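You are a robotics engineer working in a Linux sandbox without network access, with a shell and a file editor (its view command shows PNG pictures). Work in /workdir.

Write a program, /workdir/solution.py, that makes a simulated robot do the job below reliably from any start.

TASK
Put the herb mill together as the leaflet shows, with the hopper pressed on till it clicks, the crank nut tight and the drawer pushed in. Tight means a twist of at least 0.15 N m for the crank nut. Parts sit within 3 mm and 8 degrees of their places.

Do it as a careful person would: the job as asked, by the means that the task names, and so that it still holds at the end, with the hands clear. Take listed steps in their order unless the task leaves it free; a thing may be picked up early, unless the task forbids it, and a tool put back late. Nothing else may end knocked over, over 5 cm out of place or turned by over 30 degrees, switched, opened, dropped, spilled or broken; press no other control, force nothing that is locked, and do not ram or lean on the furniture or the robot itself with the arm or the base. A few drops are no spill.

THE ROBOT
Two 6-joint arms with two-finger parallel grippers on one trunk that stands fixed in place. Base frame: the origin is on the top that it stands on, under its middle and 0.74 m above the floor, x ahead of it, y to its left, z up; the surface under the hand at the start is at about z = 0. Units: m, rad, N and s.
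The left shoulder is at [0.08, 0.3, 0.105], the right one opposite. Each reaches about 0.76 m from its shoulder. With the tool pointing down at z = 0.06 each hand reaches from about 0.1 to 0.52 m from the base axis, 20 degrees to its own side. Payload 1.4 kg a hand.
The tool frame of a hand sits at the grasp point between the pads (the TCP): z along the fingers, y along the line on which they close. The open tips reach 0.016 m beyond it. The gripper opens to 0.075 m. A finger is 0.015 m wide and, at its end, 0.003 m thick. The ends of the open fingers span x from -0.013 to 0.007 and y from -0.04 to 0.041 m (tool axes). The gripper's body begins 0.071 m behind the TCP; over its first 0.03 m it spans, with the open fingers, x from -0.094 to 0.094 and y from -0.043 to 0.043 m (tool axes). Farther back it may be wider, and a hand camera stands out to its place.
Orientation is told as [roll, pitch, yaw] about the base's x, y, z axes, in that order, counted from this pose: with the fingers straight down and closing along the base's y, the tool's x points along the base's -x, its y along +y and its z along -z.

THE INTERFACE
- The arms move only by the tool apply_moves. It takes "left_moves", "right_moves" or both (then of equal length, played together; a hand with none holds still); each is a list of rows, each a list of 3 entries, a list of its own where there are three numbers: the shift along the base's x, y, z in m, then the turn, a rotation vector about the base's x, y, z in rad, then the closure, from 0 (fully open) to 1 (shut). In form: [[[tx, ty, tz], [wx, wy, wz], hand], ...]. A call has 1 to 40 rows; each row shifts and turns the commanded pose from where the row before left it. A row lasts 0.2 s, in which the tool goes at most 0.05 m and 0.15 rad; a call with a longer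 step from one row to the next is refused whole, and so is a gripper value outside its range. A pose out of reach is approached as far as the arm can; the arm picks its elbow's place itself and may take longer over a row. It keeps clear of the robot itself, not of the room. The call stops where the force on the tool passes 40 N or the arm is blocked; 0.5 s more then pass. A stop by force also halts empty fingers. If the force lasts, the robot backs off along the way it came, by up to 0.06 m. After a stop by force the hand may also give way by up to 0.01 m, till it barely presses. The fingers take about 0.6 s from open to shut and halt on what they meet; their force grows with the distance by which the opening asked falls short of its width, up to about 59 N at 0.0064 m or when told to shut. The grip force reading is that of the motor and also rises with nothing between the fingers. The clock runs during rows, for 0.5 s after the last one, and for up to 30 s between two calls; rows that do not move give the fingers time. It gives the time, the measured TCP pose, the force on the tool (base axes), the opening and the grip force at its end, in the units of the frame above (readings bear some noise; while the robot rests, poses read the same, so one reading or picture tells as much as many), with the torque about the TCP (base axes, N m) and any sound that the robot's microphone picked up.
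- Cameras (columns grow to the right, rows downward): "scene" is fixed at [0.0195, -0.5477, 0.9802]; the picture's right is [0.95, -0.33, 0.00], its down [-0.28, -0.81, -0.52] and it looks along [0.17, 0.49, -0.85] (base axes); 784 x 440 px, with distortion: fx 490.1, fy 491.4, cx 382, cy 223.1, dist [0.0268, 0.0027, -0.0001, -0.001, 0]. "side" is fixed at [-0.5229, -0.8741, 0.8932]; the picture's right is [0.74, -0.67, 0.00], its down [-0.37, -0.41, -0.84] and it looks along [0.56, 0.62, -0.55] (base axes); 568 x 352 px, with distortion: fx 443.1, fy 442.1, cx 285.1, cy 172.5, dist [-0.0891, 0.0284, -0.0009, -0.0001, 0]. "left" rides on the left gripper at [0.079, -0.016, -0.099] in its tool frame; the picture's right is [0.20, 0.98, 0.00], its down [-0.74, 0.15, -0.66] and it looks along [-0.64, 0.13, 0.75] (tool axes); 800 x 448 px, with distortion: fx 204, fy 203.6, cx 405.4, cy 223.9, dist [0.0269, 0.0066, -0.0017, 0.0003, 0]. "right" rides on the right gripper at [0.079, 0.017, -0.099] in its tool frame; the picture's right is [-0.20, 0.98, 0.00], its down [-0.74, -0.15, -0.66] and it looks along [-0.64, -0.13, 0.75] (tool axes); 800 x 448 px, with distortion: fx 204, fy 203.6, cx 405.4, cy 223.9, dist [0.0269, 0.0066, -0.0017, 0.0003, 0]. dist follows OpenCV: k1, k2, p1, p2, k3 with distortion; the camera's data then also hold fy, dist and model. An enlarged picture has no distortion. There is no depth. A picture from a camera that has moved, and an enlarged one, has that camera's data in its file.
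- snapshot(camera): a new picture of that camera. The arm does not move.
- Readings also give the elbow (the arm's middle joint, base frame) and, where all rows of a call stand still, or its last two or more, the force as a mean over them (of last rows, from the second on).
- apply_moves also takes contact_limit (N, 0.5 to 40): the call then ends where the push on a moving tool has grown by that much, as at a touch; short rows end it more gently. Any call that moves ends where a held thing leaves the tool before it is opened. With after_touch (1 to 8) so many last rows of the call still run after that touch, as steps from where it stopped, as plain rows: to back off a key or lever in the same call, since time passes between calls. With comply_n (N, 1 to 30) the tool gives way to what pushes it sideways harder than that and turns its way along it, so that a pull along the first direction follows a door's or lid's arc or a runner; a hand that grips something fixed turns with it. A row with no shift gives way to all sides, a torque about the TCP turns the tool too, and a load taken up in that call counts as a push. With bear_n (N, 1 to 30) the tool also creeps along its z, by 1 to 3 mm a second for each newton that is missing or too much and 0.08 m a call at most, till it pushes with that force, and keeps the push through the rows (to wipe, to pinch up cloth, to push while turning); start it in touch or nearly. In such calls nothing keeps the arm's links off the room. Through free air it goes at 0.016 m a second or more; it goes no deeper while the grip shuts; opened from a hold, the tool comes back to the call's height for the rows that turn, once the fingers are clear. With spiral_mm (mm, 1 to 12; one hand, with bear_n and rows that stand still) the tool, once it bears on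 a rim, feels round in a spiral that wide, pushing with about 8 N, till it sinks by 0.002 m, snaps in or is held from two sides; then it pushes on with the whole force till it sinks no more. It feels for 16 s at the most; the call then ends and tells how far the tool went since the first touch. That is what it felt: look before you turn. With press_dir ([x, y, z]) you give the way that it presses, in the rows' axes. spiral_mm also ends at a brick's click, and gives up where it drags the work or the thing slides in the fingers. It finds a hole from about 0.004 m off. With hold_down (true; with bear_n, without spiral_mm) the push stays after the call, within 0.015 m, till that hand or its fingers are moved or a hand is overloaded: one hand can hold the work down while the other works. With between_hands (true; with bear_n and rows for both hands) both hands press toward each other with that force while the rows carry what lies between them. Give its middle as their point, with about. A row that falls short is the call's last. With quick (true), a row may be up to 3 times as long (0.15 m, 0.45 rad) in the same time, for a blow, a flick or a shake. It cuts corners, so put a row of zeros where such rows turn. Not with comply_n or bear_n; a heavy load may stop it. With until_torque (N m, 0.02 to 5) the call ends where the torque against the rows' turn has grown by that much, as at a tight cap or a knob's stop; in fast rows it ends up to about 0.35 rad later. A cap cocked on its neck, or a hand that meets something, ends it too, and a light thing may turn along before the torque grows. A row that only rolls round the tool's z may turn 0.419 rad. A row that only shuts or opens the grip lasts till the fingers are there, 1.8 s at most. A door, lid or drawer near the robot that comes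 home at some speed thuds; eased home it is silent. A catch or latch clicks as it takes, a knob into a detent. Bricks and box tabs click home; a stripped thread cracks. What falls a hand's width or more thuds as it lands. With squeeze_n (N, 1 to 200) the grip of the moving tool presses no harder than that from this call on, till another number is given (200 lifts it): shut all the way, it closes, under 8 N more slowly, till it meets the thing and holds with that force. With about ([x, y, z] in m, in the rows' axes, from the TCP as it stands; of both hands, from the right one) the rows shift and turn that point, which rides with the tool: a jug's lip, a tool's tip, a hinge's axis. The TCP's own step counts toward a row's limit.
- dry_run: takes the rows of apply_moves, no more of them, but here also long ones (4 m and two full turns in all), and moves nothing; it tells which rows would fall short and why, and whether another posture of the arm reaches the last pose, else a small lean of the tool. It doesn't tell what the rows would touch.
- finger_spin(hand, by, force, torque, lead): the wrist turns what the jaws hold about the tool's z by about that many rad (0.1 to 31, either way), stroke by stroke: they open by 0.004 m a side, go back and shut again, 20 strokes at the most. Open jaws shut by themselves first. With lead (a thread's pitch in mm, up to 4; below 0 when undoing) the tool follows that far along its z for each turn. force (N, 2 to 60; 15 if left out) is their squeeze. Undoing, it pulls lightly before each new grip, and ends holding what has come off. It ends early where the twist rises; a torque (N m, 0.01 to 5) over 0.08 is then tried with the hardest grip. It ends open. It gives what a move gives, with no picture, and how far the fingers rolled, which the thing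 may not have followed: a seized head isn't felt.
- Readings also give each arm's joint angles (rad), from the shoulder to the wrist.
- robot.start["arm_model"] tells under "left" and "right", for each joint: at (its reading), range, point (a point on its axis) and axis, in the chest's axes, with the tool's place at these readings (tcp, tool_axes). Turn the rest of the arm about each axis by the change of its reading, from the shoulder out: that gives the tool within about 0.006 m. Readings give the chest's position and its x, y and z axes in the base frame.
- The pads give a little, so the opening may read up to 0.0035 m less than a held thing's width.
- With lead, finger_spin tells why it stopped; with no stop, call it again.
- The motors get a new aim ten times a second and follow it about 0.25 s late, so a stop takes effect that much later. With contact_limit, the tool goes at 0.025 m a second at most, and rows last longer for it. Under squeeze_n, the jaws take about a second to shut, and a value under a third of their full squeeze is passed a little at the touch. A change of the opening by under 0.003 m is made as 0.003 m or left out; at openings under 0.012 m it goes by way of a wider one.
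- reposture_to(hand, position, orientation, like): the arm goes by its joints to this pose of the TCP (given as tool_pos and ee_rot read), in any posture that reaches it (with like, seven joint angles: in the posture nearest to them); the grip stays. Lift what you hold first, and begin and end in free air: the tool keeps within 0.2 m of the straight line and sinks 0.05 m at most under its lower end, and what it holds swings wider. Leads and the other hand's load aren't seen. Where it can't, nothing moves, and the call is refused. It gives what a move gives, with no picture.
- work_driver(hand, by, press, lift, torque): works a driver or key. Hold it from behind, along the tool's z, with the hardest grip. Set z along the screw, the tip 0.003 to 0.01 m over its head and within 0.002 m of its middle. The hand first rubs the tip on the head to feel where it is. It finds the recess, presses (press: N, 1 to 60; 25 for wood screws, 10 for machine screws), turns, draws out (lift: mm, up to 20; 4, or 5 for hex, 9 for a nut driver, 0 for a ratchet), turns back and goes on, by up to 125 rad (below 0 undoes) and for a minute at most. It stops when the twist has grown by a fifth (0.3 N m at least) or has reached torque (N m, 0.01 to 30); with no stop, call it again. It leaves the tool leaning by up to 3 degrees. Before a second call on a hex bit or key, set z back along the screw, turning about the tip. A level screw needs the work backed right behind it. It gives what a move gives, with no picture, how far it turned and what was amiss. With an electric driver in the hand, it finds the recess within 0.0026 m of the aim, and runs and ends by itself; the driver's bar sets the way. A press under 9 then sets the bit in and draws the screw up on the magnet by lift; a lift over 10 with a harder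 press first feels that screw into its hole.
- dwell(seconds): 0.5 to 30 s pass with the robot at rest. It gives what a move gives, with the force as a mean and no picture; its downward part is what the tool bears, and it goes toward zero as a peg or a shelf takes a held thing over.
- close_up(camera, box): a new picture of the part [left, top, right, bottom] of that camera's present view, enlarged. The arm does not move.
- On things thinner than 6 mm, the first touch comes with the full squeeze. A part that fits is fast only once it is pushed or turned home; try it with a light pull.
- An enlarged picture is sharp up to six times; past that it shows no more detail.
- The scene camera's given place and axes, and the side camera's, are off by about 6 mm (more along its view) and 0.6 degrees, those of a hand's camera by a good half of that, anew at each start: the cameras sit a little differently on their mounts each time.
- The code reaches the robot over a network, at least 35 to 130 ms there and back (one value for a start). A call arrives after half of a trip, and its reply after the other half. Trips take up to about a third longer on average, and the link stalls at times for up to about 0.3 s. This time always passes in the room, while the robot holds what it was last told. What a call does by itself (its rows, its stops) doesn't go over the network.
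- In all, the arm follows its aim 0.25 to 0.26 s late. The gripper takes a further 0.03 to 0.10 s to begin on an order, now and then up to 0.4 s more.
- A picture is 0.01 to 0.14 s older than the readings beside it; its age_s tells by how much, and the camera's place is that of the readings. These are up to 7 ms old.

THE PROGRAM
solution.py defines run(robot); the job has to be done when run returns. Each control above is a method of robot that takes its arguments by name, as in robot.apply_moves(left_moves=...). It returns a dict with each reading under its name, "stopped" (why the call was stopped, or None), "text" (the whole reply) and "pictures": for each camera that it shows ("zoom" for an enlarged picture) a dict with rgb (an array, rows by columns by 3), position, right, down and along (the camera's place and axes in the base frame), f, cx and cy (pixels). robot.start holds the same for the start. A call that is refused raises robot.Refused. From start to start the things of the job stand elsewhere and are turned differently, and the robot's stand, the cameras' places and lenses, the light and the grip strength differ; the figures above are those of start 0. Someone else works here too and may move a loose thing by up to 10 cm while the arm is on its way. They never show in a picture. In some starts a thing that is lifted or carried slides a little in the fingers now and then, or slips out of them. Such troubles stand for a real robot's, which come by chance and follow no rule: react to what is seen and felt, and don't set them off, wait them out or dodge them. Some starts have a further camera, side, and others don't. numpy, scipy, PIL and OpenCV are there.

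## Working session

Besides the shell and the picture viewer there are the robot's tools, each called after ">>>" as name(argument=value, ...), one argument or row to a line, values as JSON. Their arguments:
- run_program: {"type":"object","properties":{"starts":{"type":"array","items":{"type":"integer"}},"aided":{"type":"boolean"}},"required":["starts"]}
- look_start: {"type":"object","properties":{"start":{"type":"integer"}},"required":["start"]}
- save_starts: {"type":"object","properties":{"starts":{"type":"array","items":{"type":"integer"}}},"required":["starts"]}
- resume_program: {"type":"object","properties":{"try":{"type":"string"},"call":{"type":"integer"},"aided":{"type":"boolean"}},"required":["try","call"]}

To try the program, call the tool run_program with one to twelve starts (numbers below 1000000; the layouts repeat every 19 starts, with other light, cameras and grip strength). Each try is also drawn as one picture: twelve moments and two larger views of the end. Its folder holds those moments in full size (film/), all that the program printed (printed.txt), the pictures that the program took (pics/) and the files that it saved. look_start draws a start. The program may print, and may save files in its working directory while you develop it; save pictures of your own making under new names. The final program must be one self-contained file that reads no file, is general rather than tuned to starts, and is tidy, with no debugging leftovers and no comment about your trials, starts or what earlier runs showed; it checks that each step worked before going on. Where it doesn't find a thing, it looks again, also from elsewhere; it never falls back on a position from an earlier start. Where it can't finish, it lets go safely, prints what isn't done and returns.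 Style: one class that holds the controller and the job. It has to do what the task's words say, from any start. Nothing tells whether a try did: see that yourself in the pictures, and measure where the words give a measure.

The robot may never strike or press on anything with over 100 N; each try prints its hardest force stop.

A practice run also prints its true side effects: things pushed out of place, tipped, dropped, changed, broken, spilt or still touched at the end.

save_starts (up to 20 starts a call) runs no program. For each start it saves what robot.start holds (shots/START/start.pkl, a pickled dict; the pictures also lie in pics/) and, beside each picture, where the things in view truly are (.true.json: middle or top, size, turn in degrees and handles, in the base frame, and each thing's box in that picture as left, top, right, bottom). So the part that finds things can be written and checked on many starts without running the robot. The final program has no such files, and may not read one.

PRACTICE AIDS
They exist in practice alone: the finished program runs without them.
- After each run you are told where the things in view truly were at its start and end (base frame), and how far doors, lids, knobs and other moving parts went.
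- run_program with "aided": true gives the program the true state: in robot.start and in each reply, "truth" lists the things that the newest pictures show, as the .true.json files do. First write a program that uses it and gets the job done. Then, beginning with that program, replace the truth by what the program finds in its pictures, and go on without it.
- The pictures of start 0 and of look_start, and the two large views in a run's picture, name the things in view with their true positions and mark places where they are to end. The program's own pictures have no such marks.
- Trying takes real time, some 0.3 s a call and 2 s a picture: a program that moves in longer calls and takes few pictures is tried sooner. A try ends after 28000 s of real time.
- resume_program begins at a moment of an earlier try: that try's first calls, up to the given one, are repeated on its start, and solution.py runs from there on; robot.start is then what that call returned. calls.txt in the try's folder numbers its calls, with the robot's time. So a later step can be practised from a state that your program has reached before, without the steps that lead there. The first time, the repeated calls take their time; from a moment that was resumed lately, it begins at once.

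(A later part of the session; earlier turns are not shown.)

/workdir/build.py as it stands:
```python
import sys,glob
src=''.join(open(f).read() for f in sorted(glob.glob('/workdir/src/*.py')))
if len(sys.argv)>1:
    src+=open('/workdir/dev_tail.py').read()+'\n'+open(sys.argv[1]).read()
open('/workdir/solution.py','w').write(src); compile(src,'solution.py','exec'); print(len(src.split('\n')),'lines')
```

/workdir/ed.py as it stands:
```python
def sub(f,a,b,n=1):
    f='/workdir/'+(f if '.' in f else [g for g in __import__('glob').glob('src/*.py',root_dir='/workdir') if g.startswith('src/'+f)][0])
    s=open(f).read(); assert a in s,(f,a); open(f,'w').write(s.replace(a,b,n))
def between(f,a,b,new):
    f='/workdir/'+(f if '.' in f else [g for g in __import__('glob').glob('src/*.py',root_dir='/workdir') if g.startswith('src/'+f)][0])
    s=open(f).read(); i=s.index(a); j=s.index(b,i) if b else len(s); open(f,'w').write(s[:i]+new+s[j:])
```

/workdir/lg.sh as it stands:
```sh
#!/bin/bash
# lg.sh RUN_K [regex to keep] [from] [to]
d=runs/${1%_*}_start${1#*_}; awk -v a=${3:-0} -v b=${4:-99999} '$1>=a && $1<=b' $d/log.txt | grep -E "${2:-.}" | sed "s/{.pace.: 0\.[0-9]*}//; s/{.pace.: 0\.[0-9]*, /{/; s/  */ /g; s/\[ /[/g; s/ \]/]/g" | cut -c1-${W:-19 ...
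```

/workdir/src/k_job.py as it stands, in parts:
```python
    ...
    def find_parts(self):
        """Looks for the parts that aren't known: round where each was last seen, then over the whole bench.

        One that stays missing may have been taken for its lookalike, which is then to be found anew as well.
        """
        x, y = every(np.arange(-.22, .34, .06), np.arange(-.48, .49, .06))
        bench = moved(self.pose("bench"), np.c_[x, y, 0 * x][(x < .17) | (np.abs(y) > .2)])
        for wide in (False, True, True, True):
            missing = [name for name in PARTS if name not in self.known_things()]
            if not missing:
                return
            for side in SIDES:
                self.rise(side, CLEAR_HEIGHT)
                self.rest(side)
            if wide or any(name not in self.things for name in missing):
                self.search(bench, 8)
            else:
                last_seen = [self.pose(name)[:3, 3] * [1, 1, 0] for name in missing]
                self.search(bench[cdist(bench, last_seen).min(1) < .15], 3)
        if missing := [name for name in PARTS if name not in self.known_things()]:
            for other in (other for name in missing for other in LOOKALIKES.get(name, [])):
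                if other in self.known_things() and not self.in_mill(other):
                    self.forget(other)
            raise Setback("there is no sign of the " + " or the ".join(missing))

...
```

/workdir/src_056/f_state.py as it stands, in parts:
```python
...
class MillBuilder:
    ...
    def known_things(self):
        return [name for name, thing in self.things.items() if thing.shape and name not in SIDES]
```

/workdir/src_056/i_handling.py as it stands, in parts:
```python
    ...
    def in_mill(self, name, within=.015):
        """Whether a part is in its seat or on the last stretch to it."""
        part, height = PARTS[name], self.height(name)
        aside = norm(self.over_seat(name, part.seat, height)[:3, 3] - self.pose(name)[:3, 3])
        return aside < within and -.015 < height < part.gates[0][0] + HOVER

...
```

```bash
cd /workdir; cat > t_tmp.py <<'E'
from ed import *
sub('k',"if other in self.known_things() and not self.in_mill(other):","if other in self.known_things() and self.things[other].parent is None:")
E
python3 t_tmp.py; python3 build.py; echo == 173; W=230 ./lg.sh 056_173 . 636 652; echo == 170;  W=230 ./lg.sh 056_170 . 510 535
```

```text
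2308 lines
== 173
 636 937.1 fingers right 0.0 -> 25.5 N 55.8
 637 948.3 drive right by [-12. 5.5 -2.5] to [325.1 96.7 163.9] err [-0.2 -1.4 2.3 20.9 -10.9 9.9] dq [-1.4 -29.1 43. -49.4 -4.8 -15.7] F [-1. -5.1 -0.3] Mz 0.24 {'free': False, 'until_torque': 0.25}
 638 949.9 fingers right 43.9 -> 44.1 N 0.1
 639 954.5 drive right by [11.6 -5.5 -0.5] to [336.6 90.7 165.9] err [-0.5 -0.4 0.1 -1.7 -0.4 -2.3] dq [0.6 -4.7 6.4 -4.7 2.5 4.4] F [-7.4 -3.4 -2.7] Mz -0.06 
 639 954.5 NUT 16 {'until_torque': 0.25} None h 0.2 None
 640 954.5 match right nut score 0.68 sur 2 n 179 d [-2. 2.3 0.1 -5.5 -4.4 3.8] sd [2.1 1.7 2.5 11.6 12.1 11.2] px/mm 9.3
 641 955.7 drive right by [-1.2 2.2 -0.3] to [336.3 91.1 165.6] err [0.9 -1.9 -1.4 -8.6 10.2 -4.5] dq [-4.4 7. -7.8 14.3 0.2 -0.1] F [-7.2 -4. -2.5] Mz -0.01 
 642 956.8 drive right by [-0.9 1.9 1.4] to [336.3 91.1 165.6] err [0.1 -1.5 -1.7 -12.5 18.1 -8.3] dq [-2.8 7.8 -7.9 12.8 -0.1 10.8] F [-3.1 -2.1 -2.7] Mz -0.02 
 643 957.8 drive right by [-0.1 1.5 1.7] to [336.3 91.1 165.6] err [0.8 -0.9 -1.3 -7.3 11. -5.2] dq [-2.9 7.5 -7.9 9.5 -0.6 4.7] F [0.7 -0.1 1.4] Mz -0.06 
 644 959.0 fingers right 0.0 -> 25.5 N 56.1
 645 961.6 REPLY ['stopped in row 6 (right hand): the torque grew by the amount asked; the commanded pose is now the measured one']
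 645 961.6 drive right by [-12.5 6.4 -0.8] to [324.9 97.1 163.6] err [8.3 -5.4 1.6 2.4 -17.1 1683.5] dq [-478.4 -33.2 64.3 -94.3 -1738. -1507.5] F [-3.9 -1.1 0.] Mz -0.14 {'free': False, 'until_torque': 0.25}
 646 962.8 fingers right 43.9 -> 43.5 N 0.1
 647 963.6 RESET right False
 648 965.1 drive right by [3.8 0.8 1.6] to [336.3 91.1 165.6] err [-3.2 5.1 1.8 13. -15.6 -7.4] dq [14.2 -29.9 46.7 -70.6 7.6 39.3] F [-6. -2.9 -3.1] Mz -0.1 
 648 965.1 SETBACK tighten_nut Setback("the right arm doesn't get there") ['tighten_nut', 'screw_down', 'turn_nut', 'turn_nut', 'drive', 'drive']
 648 965.1 FREE left None gap 21.2
 649 966.1 fingers left 30.2 -> 30.2 N 0.2
 650 966.9 RESET left False
 651 969.1 drive left by [-12.3 32.9 19.2] to [373.7 188. 186.8] err [-0.5 0.7 -3.2 0.5 10.8 3.1] dq [1.7 3.7 6.1 -0.2 -1.4 -1.4] F [1. -1.7 -2.4] Mz 0.06 {'free': False}
 652 970.2 drive left by [-0. -0. 10.] to [373.2 188.7 193.6] err [-0.8 0.6 -0.3 0.6 -3.9 0.1] dq [2. -5.2 6.1 -2. 0.5 3.5] F [2.1 -2.2 -2.9] Mz 0.07 
 652 970.2 FREE right None gap 43.5
== 170
 510 548.3 drive left by [0.6 0.1 -7.4] to [341.2 93.5 171.] err [0.9 -0.5 5.2 -2. -14.9 -5.7] dq [-1.7 -5.5 -10.3 2.8 -3.2 7.2] F [-0.2 1.1 6.6] Mz 0.07 {'free': False}
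 511 548.3 match left spindle None
 511 548.3 match left nut score 0.54 sur 1 n 224 d [1.3 -0.7 -0.5 9.6 3.3 -0.6] sd [0.8 0.6 0.8 12.8 14.9 50.9] px/mm 8.7
 512 548.3 match right spindle score 0.59 sur 10 n 41 d [1.9 3.1 -1.7 18.8 2.3 -2.] sd [0.9 1. 0.5 8.9 8.7 13.6] px/mm 5.4
 512 548.3 match right nut score 0.65 sur 1 n 159 d [-0.4 -0.4 1. 0.5 3.2 0.3] sd [0.8 0.9 0.9 8.8 9.6 51.1] px/mm 5.5
 512 548.3 WATCH nut h 1.0 -> 6.5 aside 1.4 off [1.1 0.3 5.5 0.8 -12.8 -3.4] sd [0.3 0.7 0.4 11. 11.1 52.6] gap 25.1 tip [-0.7 2.8 163.] yaw 30
 513 549.8 fingers left 34.9 -> 35.3 N 0.0
 514 551.9 drive left by [-18.8 15.7 31.6] to [322.6 107.4 203.2] err [1.7 -1.9 0.3 -10.4 -6.3 1.7] dq [0.4 -0.9 5. -15.5 3. -4.3] F [-0.3 -0.3 -3.6] Mz 0.08 
 515 551.9 match left base score 0.74 sur 1 n 43 d [0.1 -0.4 0.3 -4.2 1.7 0.8] sd [1.6 1.6 1.5 4.2 4.8 5.] px/mm 2.6
 515 551.9 match left nut score 0.49 sur 8 n 261 d [1.4 1.2 4.8 29.2 -12.5 2.1] sd [1.1 1.1 2.2 40.1 40.1 20.3] px/mm 3.0
 516 551.9 match right base score 0.61 sur 1 n 100 d [0.2 0.8 -0.3 0.9 -1.7 -0.4] sd [0.8 0.7 0.7 2.1 2.8 2.7] px/mm 2.5
 516 551.9 match right nut score 0.53 sur 3 n 264 d [-1. 2.1 0.4 4.2 -5.3 0.9] sd [0.9 0.7 0.8 15.8 16. 20.1] px/mm 2.9
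 516 551.9 END fit nut h 6.2 ? None
 516 551.9 STEP tighten_nut
 517 555.7 drive right by [-109. -249.9 22.5] to [257.9 -298.7 252.8] err [0.1 0.7 1.2 1.3 -7.1 4.3] dq [1.8 -3.8 -0.8 -2.6 -2.5 -1.2] F [1.3 1.3 2.7] Mz 0.07 
 518 556.7 fingers left 43.9 -> 44.2 N 0.0
 519 560.8 drive left by [-19.3 -29.5 -13.] to [304.6 76.2 192.4] err [-1.3 -1.5 -2.1 -10.8 15.5 -5.3] dq [1.6 -3.5 3.7 -9.8 19.4 7.9] F [1.4 3.3 -2.8] Mz -0.07 
 520 560.8 match left nut score 0.58 sur 7 n 193 d [0.6 2.2 0.3 -28.7 26.1 4.5] sd [1.3 1.8 1.9 14. 13. 20.6] px/mm 7.0
 521 562.4 drive left by [20.9 10.9 -9.2] to [323.9 84.3 180.6] err [1.2 0.6 0.4 0.6 -3.9 5.8] dq [2.7 2.6 -2.5 1.7 -4.4 -3.9] F [0. -4.7 1.2] Mz 0.07 
 522 562.4 match left nut score 0.75 sur 2 n 62 d [1.4 0.8 1.2 -2.8 -17.1 2.] sd [1.1 1.3 1.3 10. 9.2 20.5] px/mm 8.1
 523 563.6 drive left by [9.4 3.6 -6.1] to [334.4 88.5 173.7] err [-0. -0.4 0.3 -5.5 -3.9 1.9] dq [-1. -1.9 1.9 -2.4 -1.2 -5.1] F [-1.1 -5.3 2.5] Mz 0.1 
 524 563.6 match left nut None
 524 563.6 SETBACK tighten_nut Setback("the nut isn't where it was") ['tighten_nut', 'reach_to']
 524 563.6 FREE left None gap 44.2
 525 564.9 fingers left 53.2 -> 53.1 N 0.1
 526 566.9 drive left by [-32. -12.4 20.6] to [302.9 75.7 194.7] err [-0.6 1. -0.4 0.8 3.5 1.2] dq [0.7 -1.8 1.9 3.5 2.7 -1.6] F [1. 3.1 -1.] Mz -0.02 {'free': False}
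 526 566.9 FREE right None gap 31.0
 527 570.4 drive left by [-44.3 223.8 66.3] to [257.9 300.4 260.7] err [-1.7 1.3 1. -0.7 -1.1 0.1] dq [10.9 -3.8 -3.3 6. 7. 8.2] F [1.1 -1.9 2.3] Mz 0.09 
 528 572.8 drive left by [92.7 -138.1 -98.2] to [348.9 163.6 163.5] err [0.2 0.9 -0.9 2.7 1.7 4.1] dq [1.6 1. 2. -0.6 -2.9 -1.2] F [-0.7 0.3 2.] Mz 0.08 
 529 572.8 match left base score 0.55 sur 2 n 78 d [0.8 -1.4 -0.9 -3.7 2.8 -0.4] sd [3.1 2.7 2. 4.6 6.9 20.8] px/mm 2.8
 530 576.4 drive left by [58.5 -194.2 -27.2] to [408.1 -29.1 136.] err [-0.6 -1.7 -1.7 3.1 -2.2 -2.4] dq [-4.9 3.4 1.6 -3.8 -4.2 -1.2] F [-4.4 6. -3.6] Mz -0.06 
 531 576.4 match left base score 0.55 sur 3 n 102 d [-0.2 -0. -0.6 -0.3 -6.1 3.] sd [2.2 2.4 1.7 6.3 6. 7.9] px/mm 3.0
 531 576.4 STEP tighten_nut
 532 578.0 fingers left 43.9 -> 44.2 N 0.0
 533 580.6 drive left by [-105.4 117.7 57.7] to [302. 86.8 192.4] err [-0.6 -1.4 -0.5 -9.4 1.2 -0.2] dq [-1.9 -0.8 1.8 -3. 3.7 -7.2] F [1.3 -3.8 2.3] Mz -0.03 
 534 580.6 match left nut score 0.74 sur 8 n 227 d [-2.4 0.5 -0.2 -17.5 33.3 1.1] sd [1.4 2. 2. 10.8 9.1 21.] px/mm 7.2
 535 582.1 drive left by [20.4 4.4 -11.4] to [322.4 89.7 180.5] err [-1.2 -0. 0.8 1.8 -5. -0.6] dq [-6.2 -3.1 1.3 2.6 -7.4 -2.6] F [-1.2 -1.3 2.2] Mz 0.02 
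```

```bash
cd /workdir; echo == 176; W=200 ./lg.sh 056_176 'WATCH|SETBACK|PLAN|REPLY|HELD' 440 570; echo == 179;  W=200 ./lg.sh 056_179 'WATCH|SETBACK|PLAN|REPLY|HELD|IDENT|FREE' 255 420
```

```text
== 176
 443 584.4 HELD lid True gap 24.0 ?
 446 594.1 HELD lid True gap 24.0 ?
 451 596.9 WATCH lid h 61.7 -> 67.5 aside 3.5 off [1.8 1.1 5.8 -53.8 51.7 5.3] sd [0.4 0.4 0.3 8.9 8.3 53.1] gap 24.0 tip [0.7 1.3 162.1] yaw -12
 454 598.9 WATCH lid h 52.7 -> 50.9 aside 1.8 off [1.1 -1.2 -1.8 -6.3 -2.6 -6.8] sd [0.3 0.3 0.2 7.6 7.4 53.3] gap 24.0 tip [0.8 1.4 162.1] yaw -12
 457 600.6 WATCH lid h 43.7 -> 42.9 aside 1.6 off [-0.1 1.5 -0.8 1.1 2.7 -0.4] sd [0.3 0.4 0.4 8.4 8. 53.6] gap 24.0 tip [1.2 1.6 162.] yaw -12
 460 601.9 WATCH lid h 33.2 -> 33.0 aside 2.3 off [-1.8 1.4 -0.2 1.4 4. 2.1] sd [0.7 0.7 0.5 9.3 9. 54.] gap 24.0 tip [1.3 1.7 162.] yaw -12
 463 603.4 WATCH lid h 33.2 -> 33.2 aside 1.3 off [-1.2 0.2 0. 0.8 -1.1 4.2] sd [0.7 0.8 0.6 9.7 9.2 54.2] gap 24.0 tip [1.3 1.7 162.] yaw -12
 466 604.9 WATCH lid h 33.2 -> 33.2 aside 1.2 off [0.2 -1.1 -0. -2.3 -3.9 -0.] sd [0.7 0.8 0.6 10.2 9.6 54.5] gap 24.0 tip [1.2 1.6 162.] yaw -12
 469 606.2 WATCH lid h 33.2 -> 32.2 aside 0.7 off [-0.6 -0.1 -1. -1.7 4. -1.8] sd [0.8 0.9 0.6 11. 10.4 54.8] gap 24.0 tip [1.3 1.6 162.] yaw -12
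 472 607.8 WATCH lid h 24.2 -> 21.5 aside 0.9 off [0.3 -0.7 -2.7 -1.3 4.1 1.1] sd [0.5 0.4 0.3 7.9 7.4 55.1] gap 24.0 tip [2.2 1.3 162.2] yaw -12
 475 609.1 WATCH lid h 21.7 -> 21.1 aside 0.9 off [-0.7 0.1 -0.6 1.3 -7.1 6.1] sd [0.5 0.5 0.3 7.2 7. 55.4] gap 24.0 tip [2.7 1.2 162.2] yaw -12
 478 610.6 WATCH lid h 21.7 -> 22.8 aside 1.4 off [-0.5 1.2 1.1 4.5 -0.6 2.4] sd [0.5 0.5 0.4 6.8 6.7 55.6] gap 24.0 tip [3.4 1.2 162.2] yaw -12
 481 612.0 WATCH lid h 21.7 -> 22.8 aside 0.7 off [0.6 0.2 1.1 5.3 -0.6 -1.3] sd [0.6 0.5 0.4 6.6 6.6 55.9] gap 24.0 tip [3.6 1.1 162.2] yaw -12
 484 613.5 WATCH lid h 12.7 -> 18.3 aside 1.8 off [1.4 1. 5.6 4.5 -1.3 -2.8] sd [0.6 0.5 0.4 6.6 6.7 56.1] gap 24.0 tip [4.2 0.6 162.2] yaw -12
 487 619.9 WATCH lid h 11.7 -> 18.6 aside 1.8 off [0.9 1.1 6.9 15.7 -7.6 5.] sd [0.6 0.5 0.4 6.7 6.9 56.4] gap 24.0 tip [5. 0.3 162.2] yaw -12
 490 621.5 WATCH lid h 23.7 -> 21.5 aside 1.4 off [-0.3 -1.3 -2.2 -4.4 3.5 1.5] sd [0.6 0.5 0.4 6.8 6.7 56.6] gap 24.0 tip [5.1 0.4 162.2] yaw -12
 493 622.9 WATCH lid h 25.7 -> 24.8 aside 1.2 off [-0.3 -1. -0.9 -5.7 3.7 2.8] sd [0.6 0.6 0.4 7.5 7.3 56.9] gap 24.0 tip [4.9 0.2 162.2] yaw -12
 496 624.4 WATCH lid h 25.7 -> 23.9 aside 0.3 off [0.3 0.1 -1.8 -2.5 -2.2 -0.4] sd [0.7 0.6 0.4 8. 7.9 57.1] gap 24.0 tip [5.2 0.1 162.3] yaw -12
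 499 626.0 WATCH lid h 12.7 -> 18.9 aside 0.8 off [0.3 0.4 6.2 8.8 -9.4 -1.6] sd [0.6 0.6 0.4 7.3 7.3 57.4] gap 24.0 tip [5.8 -0. 162.3] yaw -12
 502 632.4 WATCH lid h 11.7 -> 19.1 aside 0.8 off [0.2 0.4 7.4 12.1 -9.6 0.6] sd [0.6 0.6 0.4 7. 7.1 57.7] gap 24.0 tip [6.4 -0.4 162.3] yaw -12
 505 633.9 WATCH lid h 24.1 -> 19.6 aside 1.0 off [-0.4 -0.6 -4.5 -12.6 7.9 0.8] sd [0.6 0.6 0.4 7.2 7. 57.9] gap 24.0 tip [6.5 -0.5 162.3] yaw -12
 508 635.4 WATCH lid h 26.1 -> 23.4 aside 1.1 off [-0.8 -0.4 -2.7 -9.2 7.8 -1.1] sd [0.7 0.6 0.4 7.8 7.6 58.2] gap 24.0 tip [6.6 -0.5 162.3] yaw -12
 511 636.7 WATCH lid h 28.1 -> 24.3 aside 1.1 off [-0.8 -0.3 -3.8 -8. 7.8 -1.1] sd [0.7 0.6 0.4 8.2 8.2 58.5] gap 24.0 tip [6.8 -0.4 162.3] yaw -12
 514 638.2 WATCH lid h 30.1 -> 28.3 aside 1.4 off [-1.2 -0.7 -1.8 -2.8 3.6 -1.2] sd [0.7 0.7 0.4 8.6 8.7 58.7] gap 24.0 tip [7.2 -0.6 162.3] yaw -12
 517 640.0 WATCH lid h 12.7 -> 19.3 aside 1.4 off [-1.1 -0. 6.6 9.6 -8.5 5.] sd [0.7 0.6 0.4 7.5 7.8 59.] gap 24.0 tip [7.5 -0.7 162.3] yaw -12
 520 646.4 WATCH lid h 11.7 -> 19.3 aside 1.0 off [-0.7 -0.2 7.6 5.6 -9.4 -1.5] sd [0.6 0.6 0.4 7.3 7.4 59.2] gap 24.0 tip [7.4 -0.9 162.3] yaw -12
 523 647.9 WATCH lid h 24.3 -> 19.4 aside 1.9 off [-1.2 -1. -4.9 -15.2 5.3 1.3] sd [0.6 0.6 0.4 7.7 7.5 59.5] gap 24.0 tip [7.5 -0.8 162.3] yaw -12
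 526 649.4 WATCH lid h 26.3 -> 25.7 aside 1.8 off [-1.3 -0.7 -0.6 -11.2 6.6 3.6] sd [0.7 0.6 0.4 8. 7.7 59.8] gap 24.0 tip [7.4 -0.7 162.3] yaw -12
 529 650.8 WATCH lid h 26.3 -> 25.6 aside 1.3 off [-0.7 -0.8 -0.8 -3.4 9.6 3.5] sd [0.7 0.6 0.4 8.6 8.3 60.] gap 24.0 tip [7.5 -0.6 162.3] yaw -12
 532 652.1 WATCH lid h 26.3 -> 25.6 aside 1.3 off [-0.8 -0.8 -0.7 -4.3 6.8 3.3] sd [0.7 0.7 0.4 8.9 8.8 60.3] gap 24.0 tip [7.6 -0.5 162.3] yaw -12
 535 653.7 WATCH lid h 12.7 -> 19.4 aside 1.0 off [-0.7 -0.6 6.7 -1.5 2.3 2.7] sd [0.6 0.6 0.4 7.5 7.5 60.4] gap 24.0 tip [7.6 -0.8 162.3] yaw -12
 538 660.0 WATCH lid h 11.7 -> 19.5 aside 1.2 off [-0.8 -0.6 7.8 6.8 -4.7 2.1] sd [0.6 0.6 0.4 7.2 7.2 60.6] gap 24.0 tip [7.7 -0.9 162.2] yaw -12
 538 660.0 SETBACK fit lid Setback("the lid won't go in") ['fit', 'insert', 'pass_gate']
 542 672.0 HELD lid True gap 24.0 ?
 557 705.0 PLAN lid skew 0 err ? ('right', 'tilt 30', None) 0s
 570 720.6 HELD lid True gap 24.0 ?
== 179
 255 364.8 WATCH bush h 77.0 -> 83.0 aside 3.1 off [0.9 -1.9 6. 0.3 49.1 -17.] sd [1.6 1. 0.6 13.9 13.8 59.2] gap 22.4 tip [1.3 -0.4 161.8] yaw 23
 258 367.0 WATCH bush h 68.0 -> 67.0 aside 2.0 off [-1.7 -0.5 -0.9 -11.1 -0.1 -3.2] sd [0.2 0.3 0.2 9.4 9.5 59.4] gap 22.4 tip [1.3 -0.4 161.8] yaw 22
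 261 368.5 WATCH bush h 68.0 -> 66.4 aside 2.7 off [-2.5 0.2 -1.6 -10.3 2.1 1.1] sd [0.2 0.3 0.2 8.4 8. 59.4] gap 22.4 tip [1.2 -0.3 161.8] yaw 22
 264 369.9 WATCH bush h 70.0 -> 74.4 aside 3.1 off [-0.1 2.9 4.4 12.1 -6.4 0.4] sd [0.2 0.2 0.2 7.9 7.1 59.4] gap 22.4 tip [1.3 -0.5 161.8] yaw 22
 267 371.6 WATCH bush h 76.4 -> 74.4 aside 3.1 off [0.7 3. -2. -1.8 3.4 1.8] sd [0.2 0.2 0.2 7.7 6.6 59.4] gap 22.4 tip [1.4 -0.5 161.7] yaw 22
 270 373.6 WATCH bush h 59.0 -> 59.3 aside 1.3 off [0.4 -1. 0.3 -10.4 -5.6 2.2] sd [0.2 0.3 0.2 10.2 9.5 59.4] gap 22.4 tip [1.2 -0.4 161.7] yaw 22
 273 375.2 WATCH bush h 54.0 -> 53.5 aside 0.9 off [0.2 0.7 -0.5 -9.1 1.1 -0.9] sd [0.2 0.3 0.2 10.6 10.4 59.4] gap 22.4 tip [0.9 -0.4 161.7] yaw 22
 276 376.7 WATCH bush h 45.0 -> 44.5 aside 0.5 off [0. 0.4 -0.5 2.5 -3.6 -1.9] sd [0.2 0.3 0.2 10.1 8.9 59.6] gap 22.4 tip [0.7 -0.4 161.7] yaw 22
 279 378.3 WATCH bush h 42.7 -> 40.6 aside 1.3 off [0.9 0.8 -2.1 -0.7 -3.4 -2.5] sd [0.2 0.3 0.2 10. 8.3 59.8] gap 22.4 tip [1. -0.3 161.7] yaw 22
 282 379.8 WATCH bush h 44.7 -> 45.4 aside 0.2 off [-0.1 0.1 0.7 1.5 2.3 0.5] sd [0.2 0.3 0.2 9.9 8.4 60.1] gap 22.4 tip [0.8 -0.2 161.7] yaw 22
 285 381.7 WATCH bush h 33.7 -> 40.4 aside 1.8 off [1.4 0.1 6.7 10.6 -17.9 -1.8] sd [0.2 0.3 0.2 10.1 8.6 60.2] gap 22.4 tip [1. -2.4 161.7] yaw 22
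 288 388.2 WATCH bush h 32.7 -> 30.9 aside 1.0 off [0.1 0.9 -1.8 5. 2.1 2.3] sd [0.2 0.3 0.2 10.5 8.4 60.4] gap 22.4 tip [3.2 -1.3 161.7] yaw 22
 291 390.1 WATCH bush h 10.7 -> 12.4 aside 6.0 off [4.1 -3.7 1.7 16.1 -17.3 -2.4] sd [0.9 0.6 0.8 10.4 8.9 70.] gap 22.4 tip [2.9 -1.4 161.7] yaw 22
 294 391.9 WATCH bush h 14.4 -> 17.1 aside 2.6 off [0.6 2.2 2.7 12.1 -12.4 0.] sd [0.2 0.2 0.2 8.7 7.2 69.9] gap 22.4 tip [2.6 -1.2 161.6] yaw 22
 297 393.4 WATCH bush h 19.1 -> 18.6 aside 0.6 off [0.1 0.4 -0.6 5. -7.1 -3.] sd [0.2 0.2 0.2 8.5 6.9 70.1] gap 22.4 tip [2.5 -1.1 161.6] yaw 22
 300 395.2 WATCH bush h 1.7 -> 6.3 aside 1.5 off [0.9 0.9 4.6 7.3 -7.9 -4.4] sd [0.2 0.3 0.2 9.3 7.2 70.1] gap 22.4 tip [2.5 -1.1 161.6] yaw 22
 303 401.7 WATCH bush h 0.7 -> 6.1 aside 1.5 off [1. 0.7 5.4 11.2 -8.2 0.3] sd [0.2 0.3 0.2 9.3 7.3 70.2] gap 22.4 tip [2.5 -1.1 161.6] yaw 22
 306 403.2 WATCH bush h 12.7 -> 11.5 aside 2.2 off [1.2 1.6 -1.2 -11.3 0.9 4.4] sd [0.2 0.2 0.2 8.4 6.9 70.1] gap 22.4 tip [2.5 -1. 161.6] yaw 22
 309 404.9 WATCH bush h 12.7 -> 12.9 aside 0.4 off [-0.2 0.3 0.2 1. -1.8 -1.9] sd [0.2 0.2 0.2 8.4 6.8 70.2] gap 22.4 tip [2.5 -1. 161.6] yaw 22
 312 406.5 WATCH bush h 1.7 -> 6.6 aside 1.6 off [1. 0.9 4.9 13.4 -8.3 -6.1] sd [0.2 0.3 0.2 9.2 7.2 70.2] gap 22.4 tip [2.5 -1. 161.6] yaw 22
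 315 413.0 WATCH bush h 0.7 -> 6.1 aside 1.4 off [1. 0.4 5.4 8.3 -15.4 -5.4] sd [0.2 0.3 0.2 9.3 7.2 70.3] gap 22.4 tip [2.4 -1. 161.6] yaw 22
 318 414.7 WATCH bush h 12.7 -> 9.0 aside 1.1 off [-0.2 1. -3.7 0.2 -1.7 -2.8] sd [0.2 0.2 0.2 8.6 7. 70.5] gap 22.4 tip [2.4 -1. 161.6] yaw 22
 321 416.1 WATCH bush h 14.7 -> 12.7 aside 0.7 off [-0.5 0.3 -2. -10. 1.8 0.5] sd [0.2 0.2 0.2 8.4 6.8 70.5] gap 22.4 tip [2.4 -1. 161.6] yaw 22
 324 418.0 WATCH bush h 1.7 -> 6.2 aside 1.4 off [1.1 0.5 4.5 9.3 -8.3 -0.6] sd [0.2 0.3 0.2 9.2 7.2 70.5] gap 22.4 tip [2.4 -1. 161.6] yaw 22
 327 424.4 WATCH bush h 0.7 -> 6.1 aside 1.4 off [1.1 0.5 5.4 9.6 -3.2 -2.6] sd [0.2 0.3 0.2 9.3 7.2 70.6] gap 22.4 tip [2.4 -1. 161.6] yaw 22
 330 426.1 WATCH bush h 12.7 -> 9.0 aside 0.9 off [0.5 0.5 -3.7 -6.8 5.4 -1.9] sd [0.2 0.2 0.2 8.6 6.9 70.8] gap 22.4 tip [2.4 -1. 161.6] yaw 22
 333 427.8 WATCH bush h 1.7 -> 6.2 aside 1.4 off [1.1 0.6 4.5 -0.1 -8.4 -4.6] sd [0.2 0.3 0.2 9.2 7.2 70.9] gap 22.4 tip [2.4 -1. 161.6] yaw 22
 336 434.3 WATCH bush h 0.7 -> 6.2 aside 1.5 off [1.1 0.8 5.5 11.6 -4.3 -1.2] sd [0.2 0.3 0.2 9.2 7.3 70.9] gap 22.4 tip [2.4 -1. 161.6] yaw 22
 336 434.3 SETBACK fit bush Setback("the bush won't go in") ['fit', 'insert', 'pass_gate']
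 336 434.3 FREE left None gap 19.2
 337 436.1 FREE right bush gap 22.4
 342 452.6 HELD bush True gap 22.4 ?
 356 479.3 PLAN bush skew 0 err ? ('right', 'tilt 40', None) 0s
 360 487.4 SETBACK fit bush Setback("the bush isn't where it was") ['fit', 'pick', 'reach_to']
 360 487.4 FREE left None gap 19.2
 360 487.4 FREE right None gap 41.4
 382 530.9 IDENT ['bush'] [375.3 -204.5 7.9] -> bush ? bush+1:95/0.55 bush+0:18/0.25 bush-1:7/0.22 bush+1:75/0.47
 382 530.9 PLAN bush skew 0 err ? ('right', 'tilt 38', None) 0s
 393 545.0 HELD bush True gap 23.5 ?
 395 553.2 HELD bush True gap 23.5 ?
 400 555.5 WATCH bush h 77.0 -> 85.0 aside 3.6 off [-0.7 -3.1 8. 14.4 10.2 -5.1] sd [0.4 0.4 0.2 11. 10.7 53.4] gap 23.5 tip [0.8 0.9 162.] yaw 22
 403 558.5 WATCH bush h 68.0 -> 67.0 aside 1.2 off [-0.1 -1.2 -1. -3. 1. 0.2] sd [0.2 0.2 0.2 9.3 9. 53.4] gap 23.5 tip [0.8 0.9 162.] yaw 22
 406 560.2 WATCH bush h 59.0 -> 58.8 aside 1.3 off [1.2 0.3 -0.2 -3.3 -2.1 1.3] sd [0.2 0.3 0.2 10.7 10.3 53.7] gap 23.5 tip [0.9 0.9 162.] yaw 22
 409 561.6 WATCH bush h 54.0 -> 54.9 aside 1.3 off [1. 0.7 0.9 -1.6 -3.9 -4.3] sd [0.3 0.3 0.2 10.9 10.7 53.9] gap 23.5 tip [0.9 0.8 162.] yaw 22
 412 563.0 WATCH bush h 54.0 -> 55.0 aside 1.5 off [0.8 1.1 1. 1.3 -2.9 -4.6] sd [0.3 0.3 0.2 10.8 10.7 54.1] gap 23.5 tip [1.3 0.9 162.] yaw 22
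 415 564.5 WATCH bush h 54.0 -> 54.6 aside 1.2 off [0.8 0.8 0.6 -0.1 -2. -4.4] sd [0.3 0.3 0.2 10.5 10.5 54.4] gap 23.5 tip [1.3 1. 162.] yaw 22
 418 565.9 WATCH bush h 54.0 -> 54.1 aside 0.8 off [0.7 0.2 0.1 -2.7 -3.6 -4.] sd [0.3 0.3 0.2 10.5 10.4 54.6] gap 23.5 tip [1.6 0.9 162.] yaw 22
```

```bash
cd /workdir; python3 build.py; awk 'length>120' solution.py | wc -l; grep -c "DEV" solution.py; python3 -m pyflakes solution.py 2>&1 | head; cp solution.py final_057.py
```

```text
2308 lines
0
0
python3.13: No module named pyflakes
```

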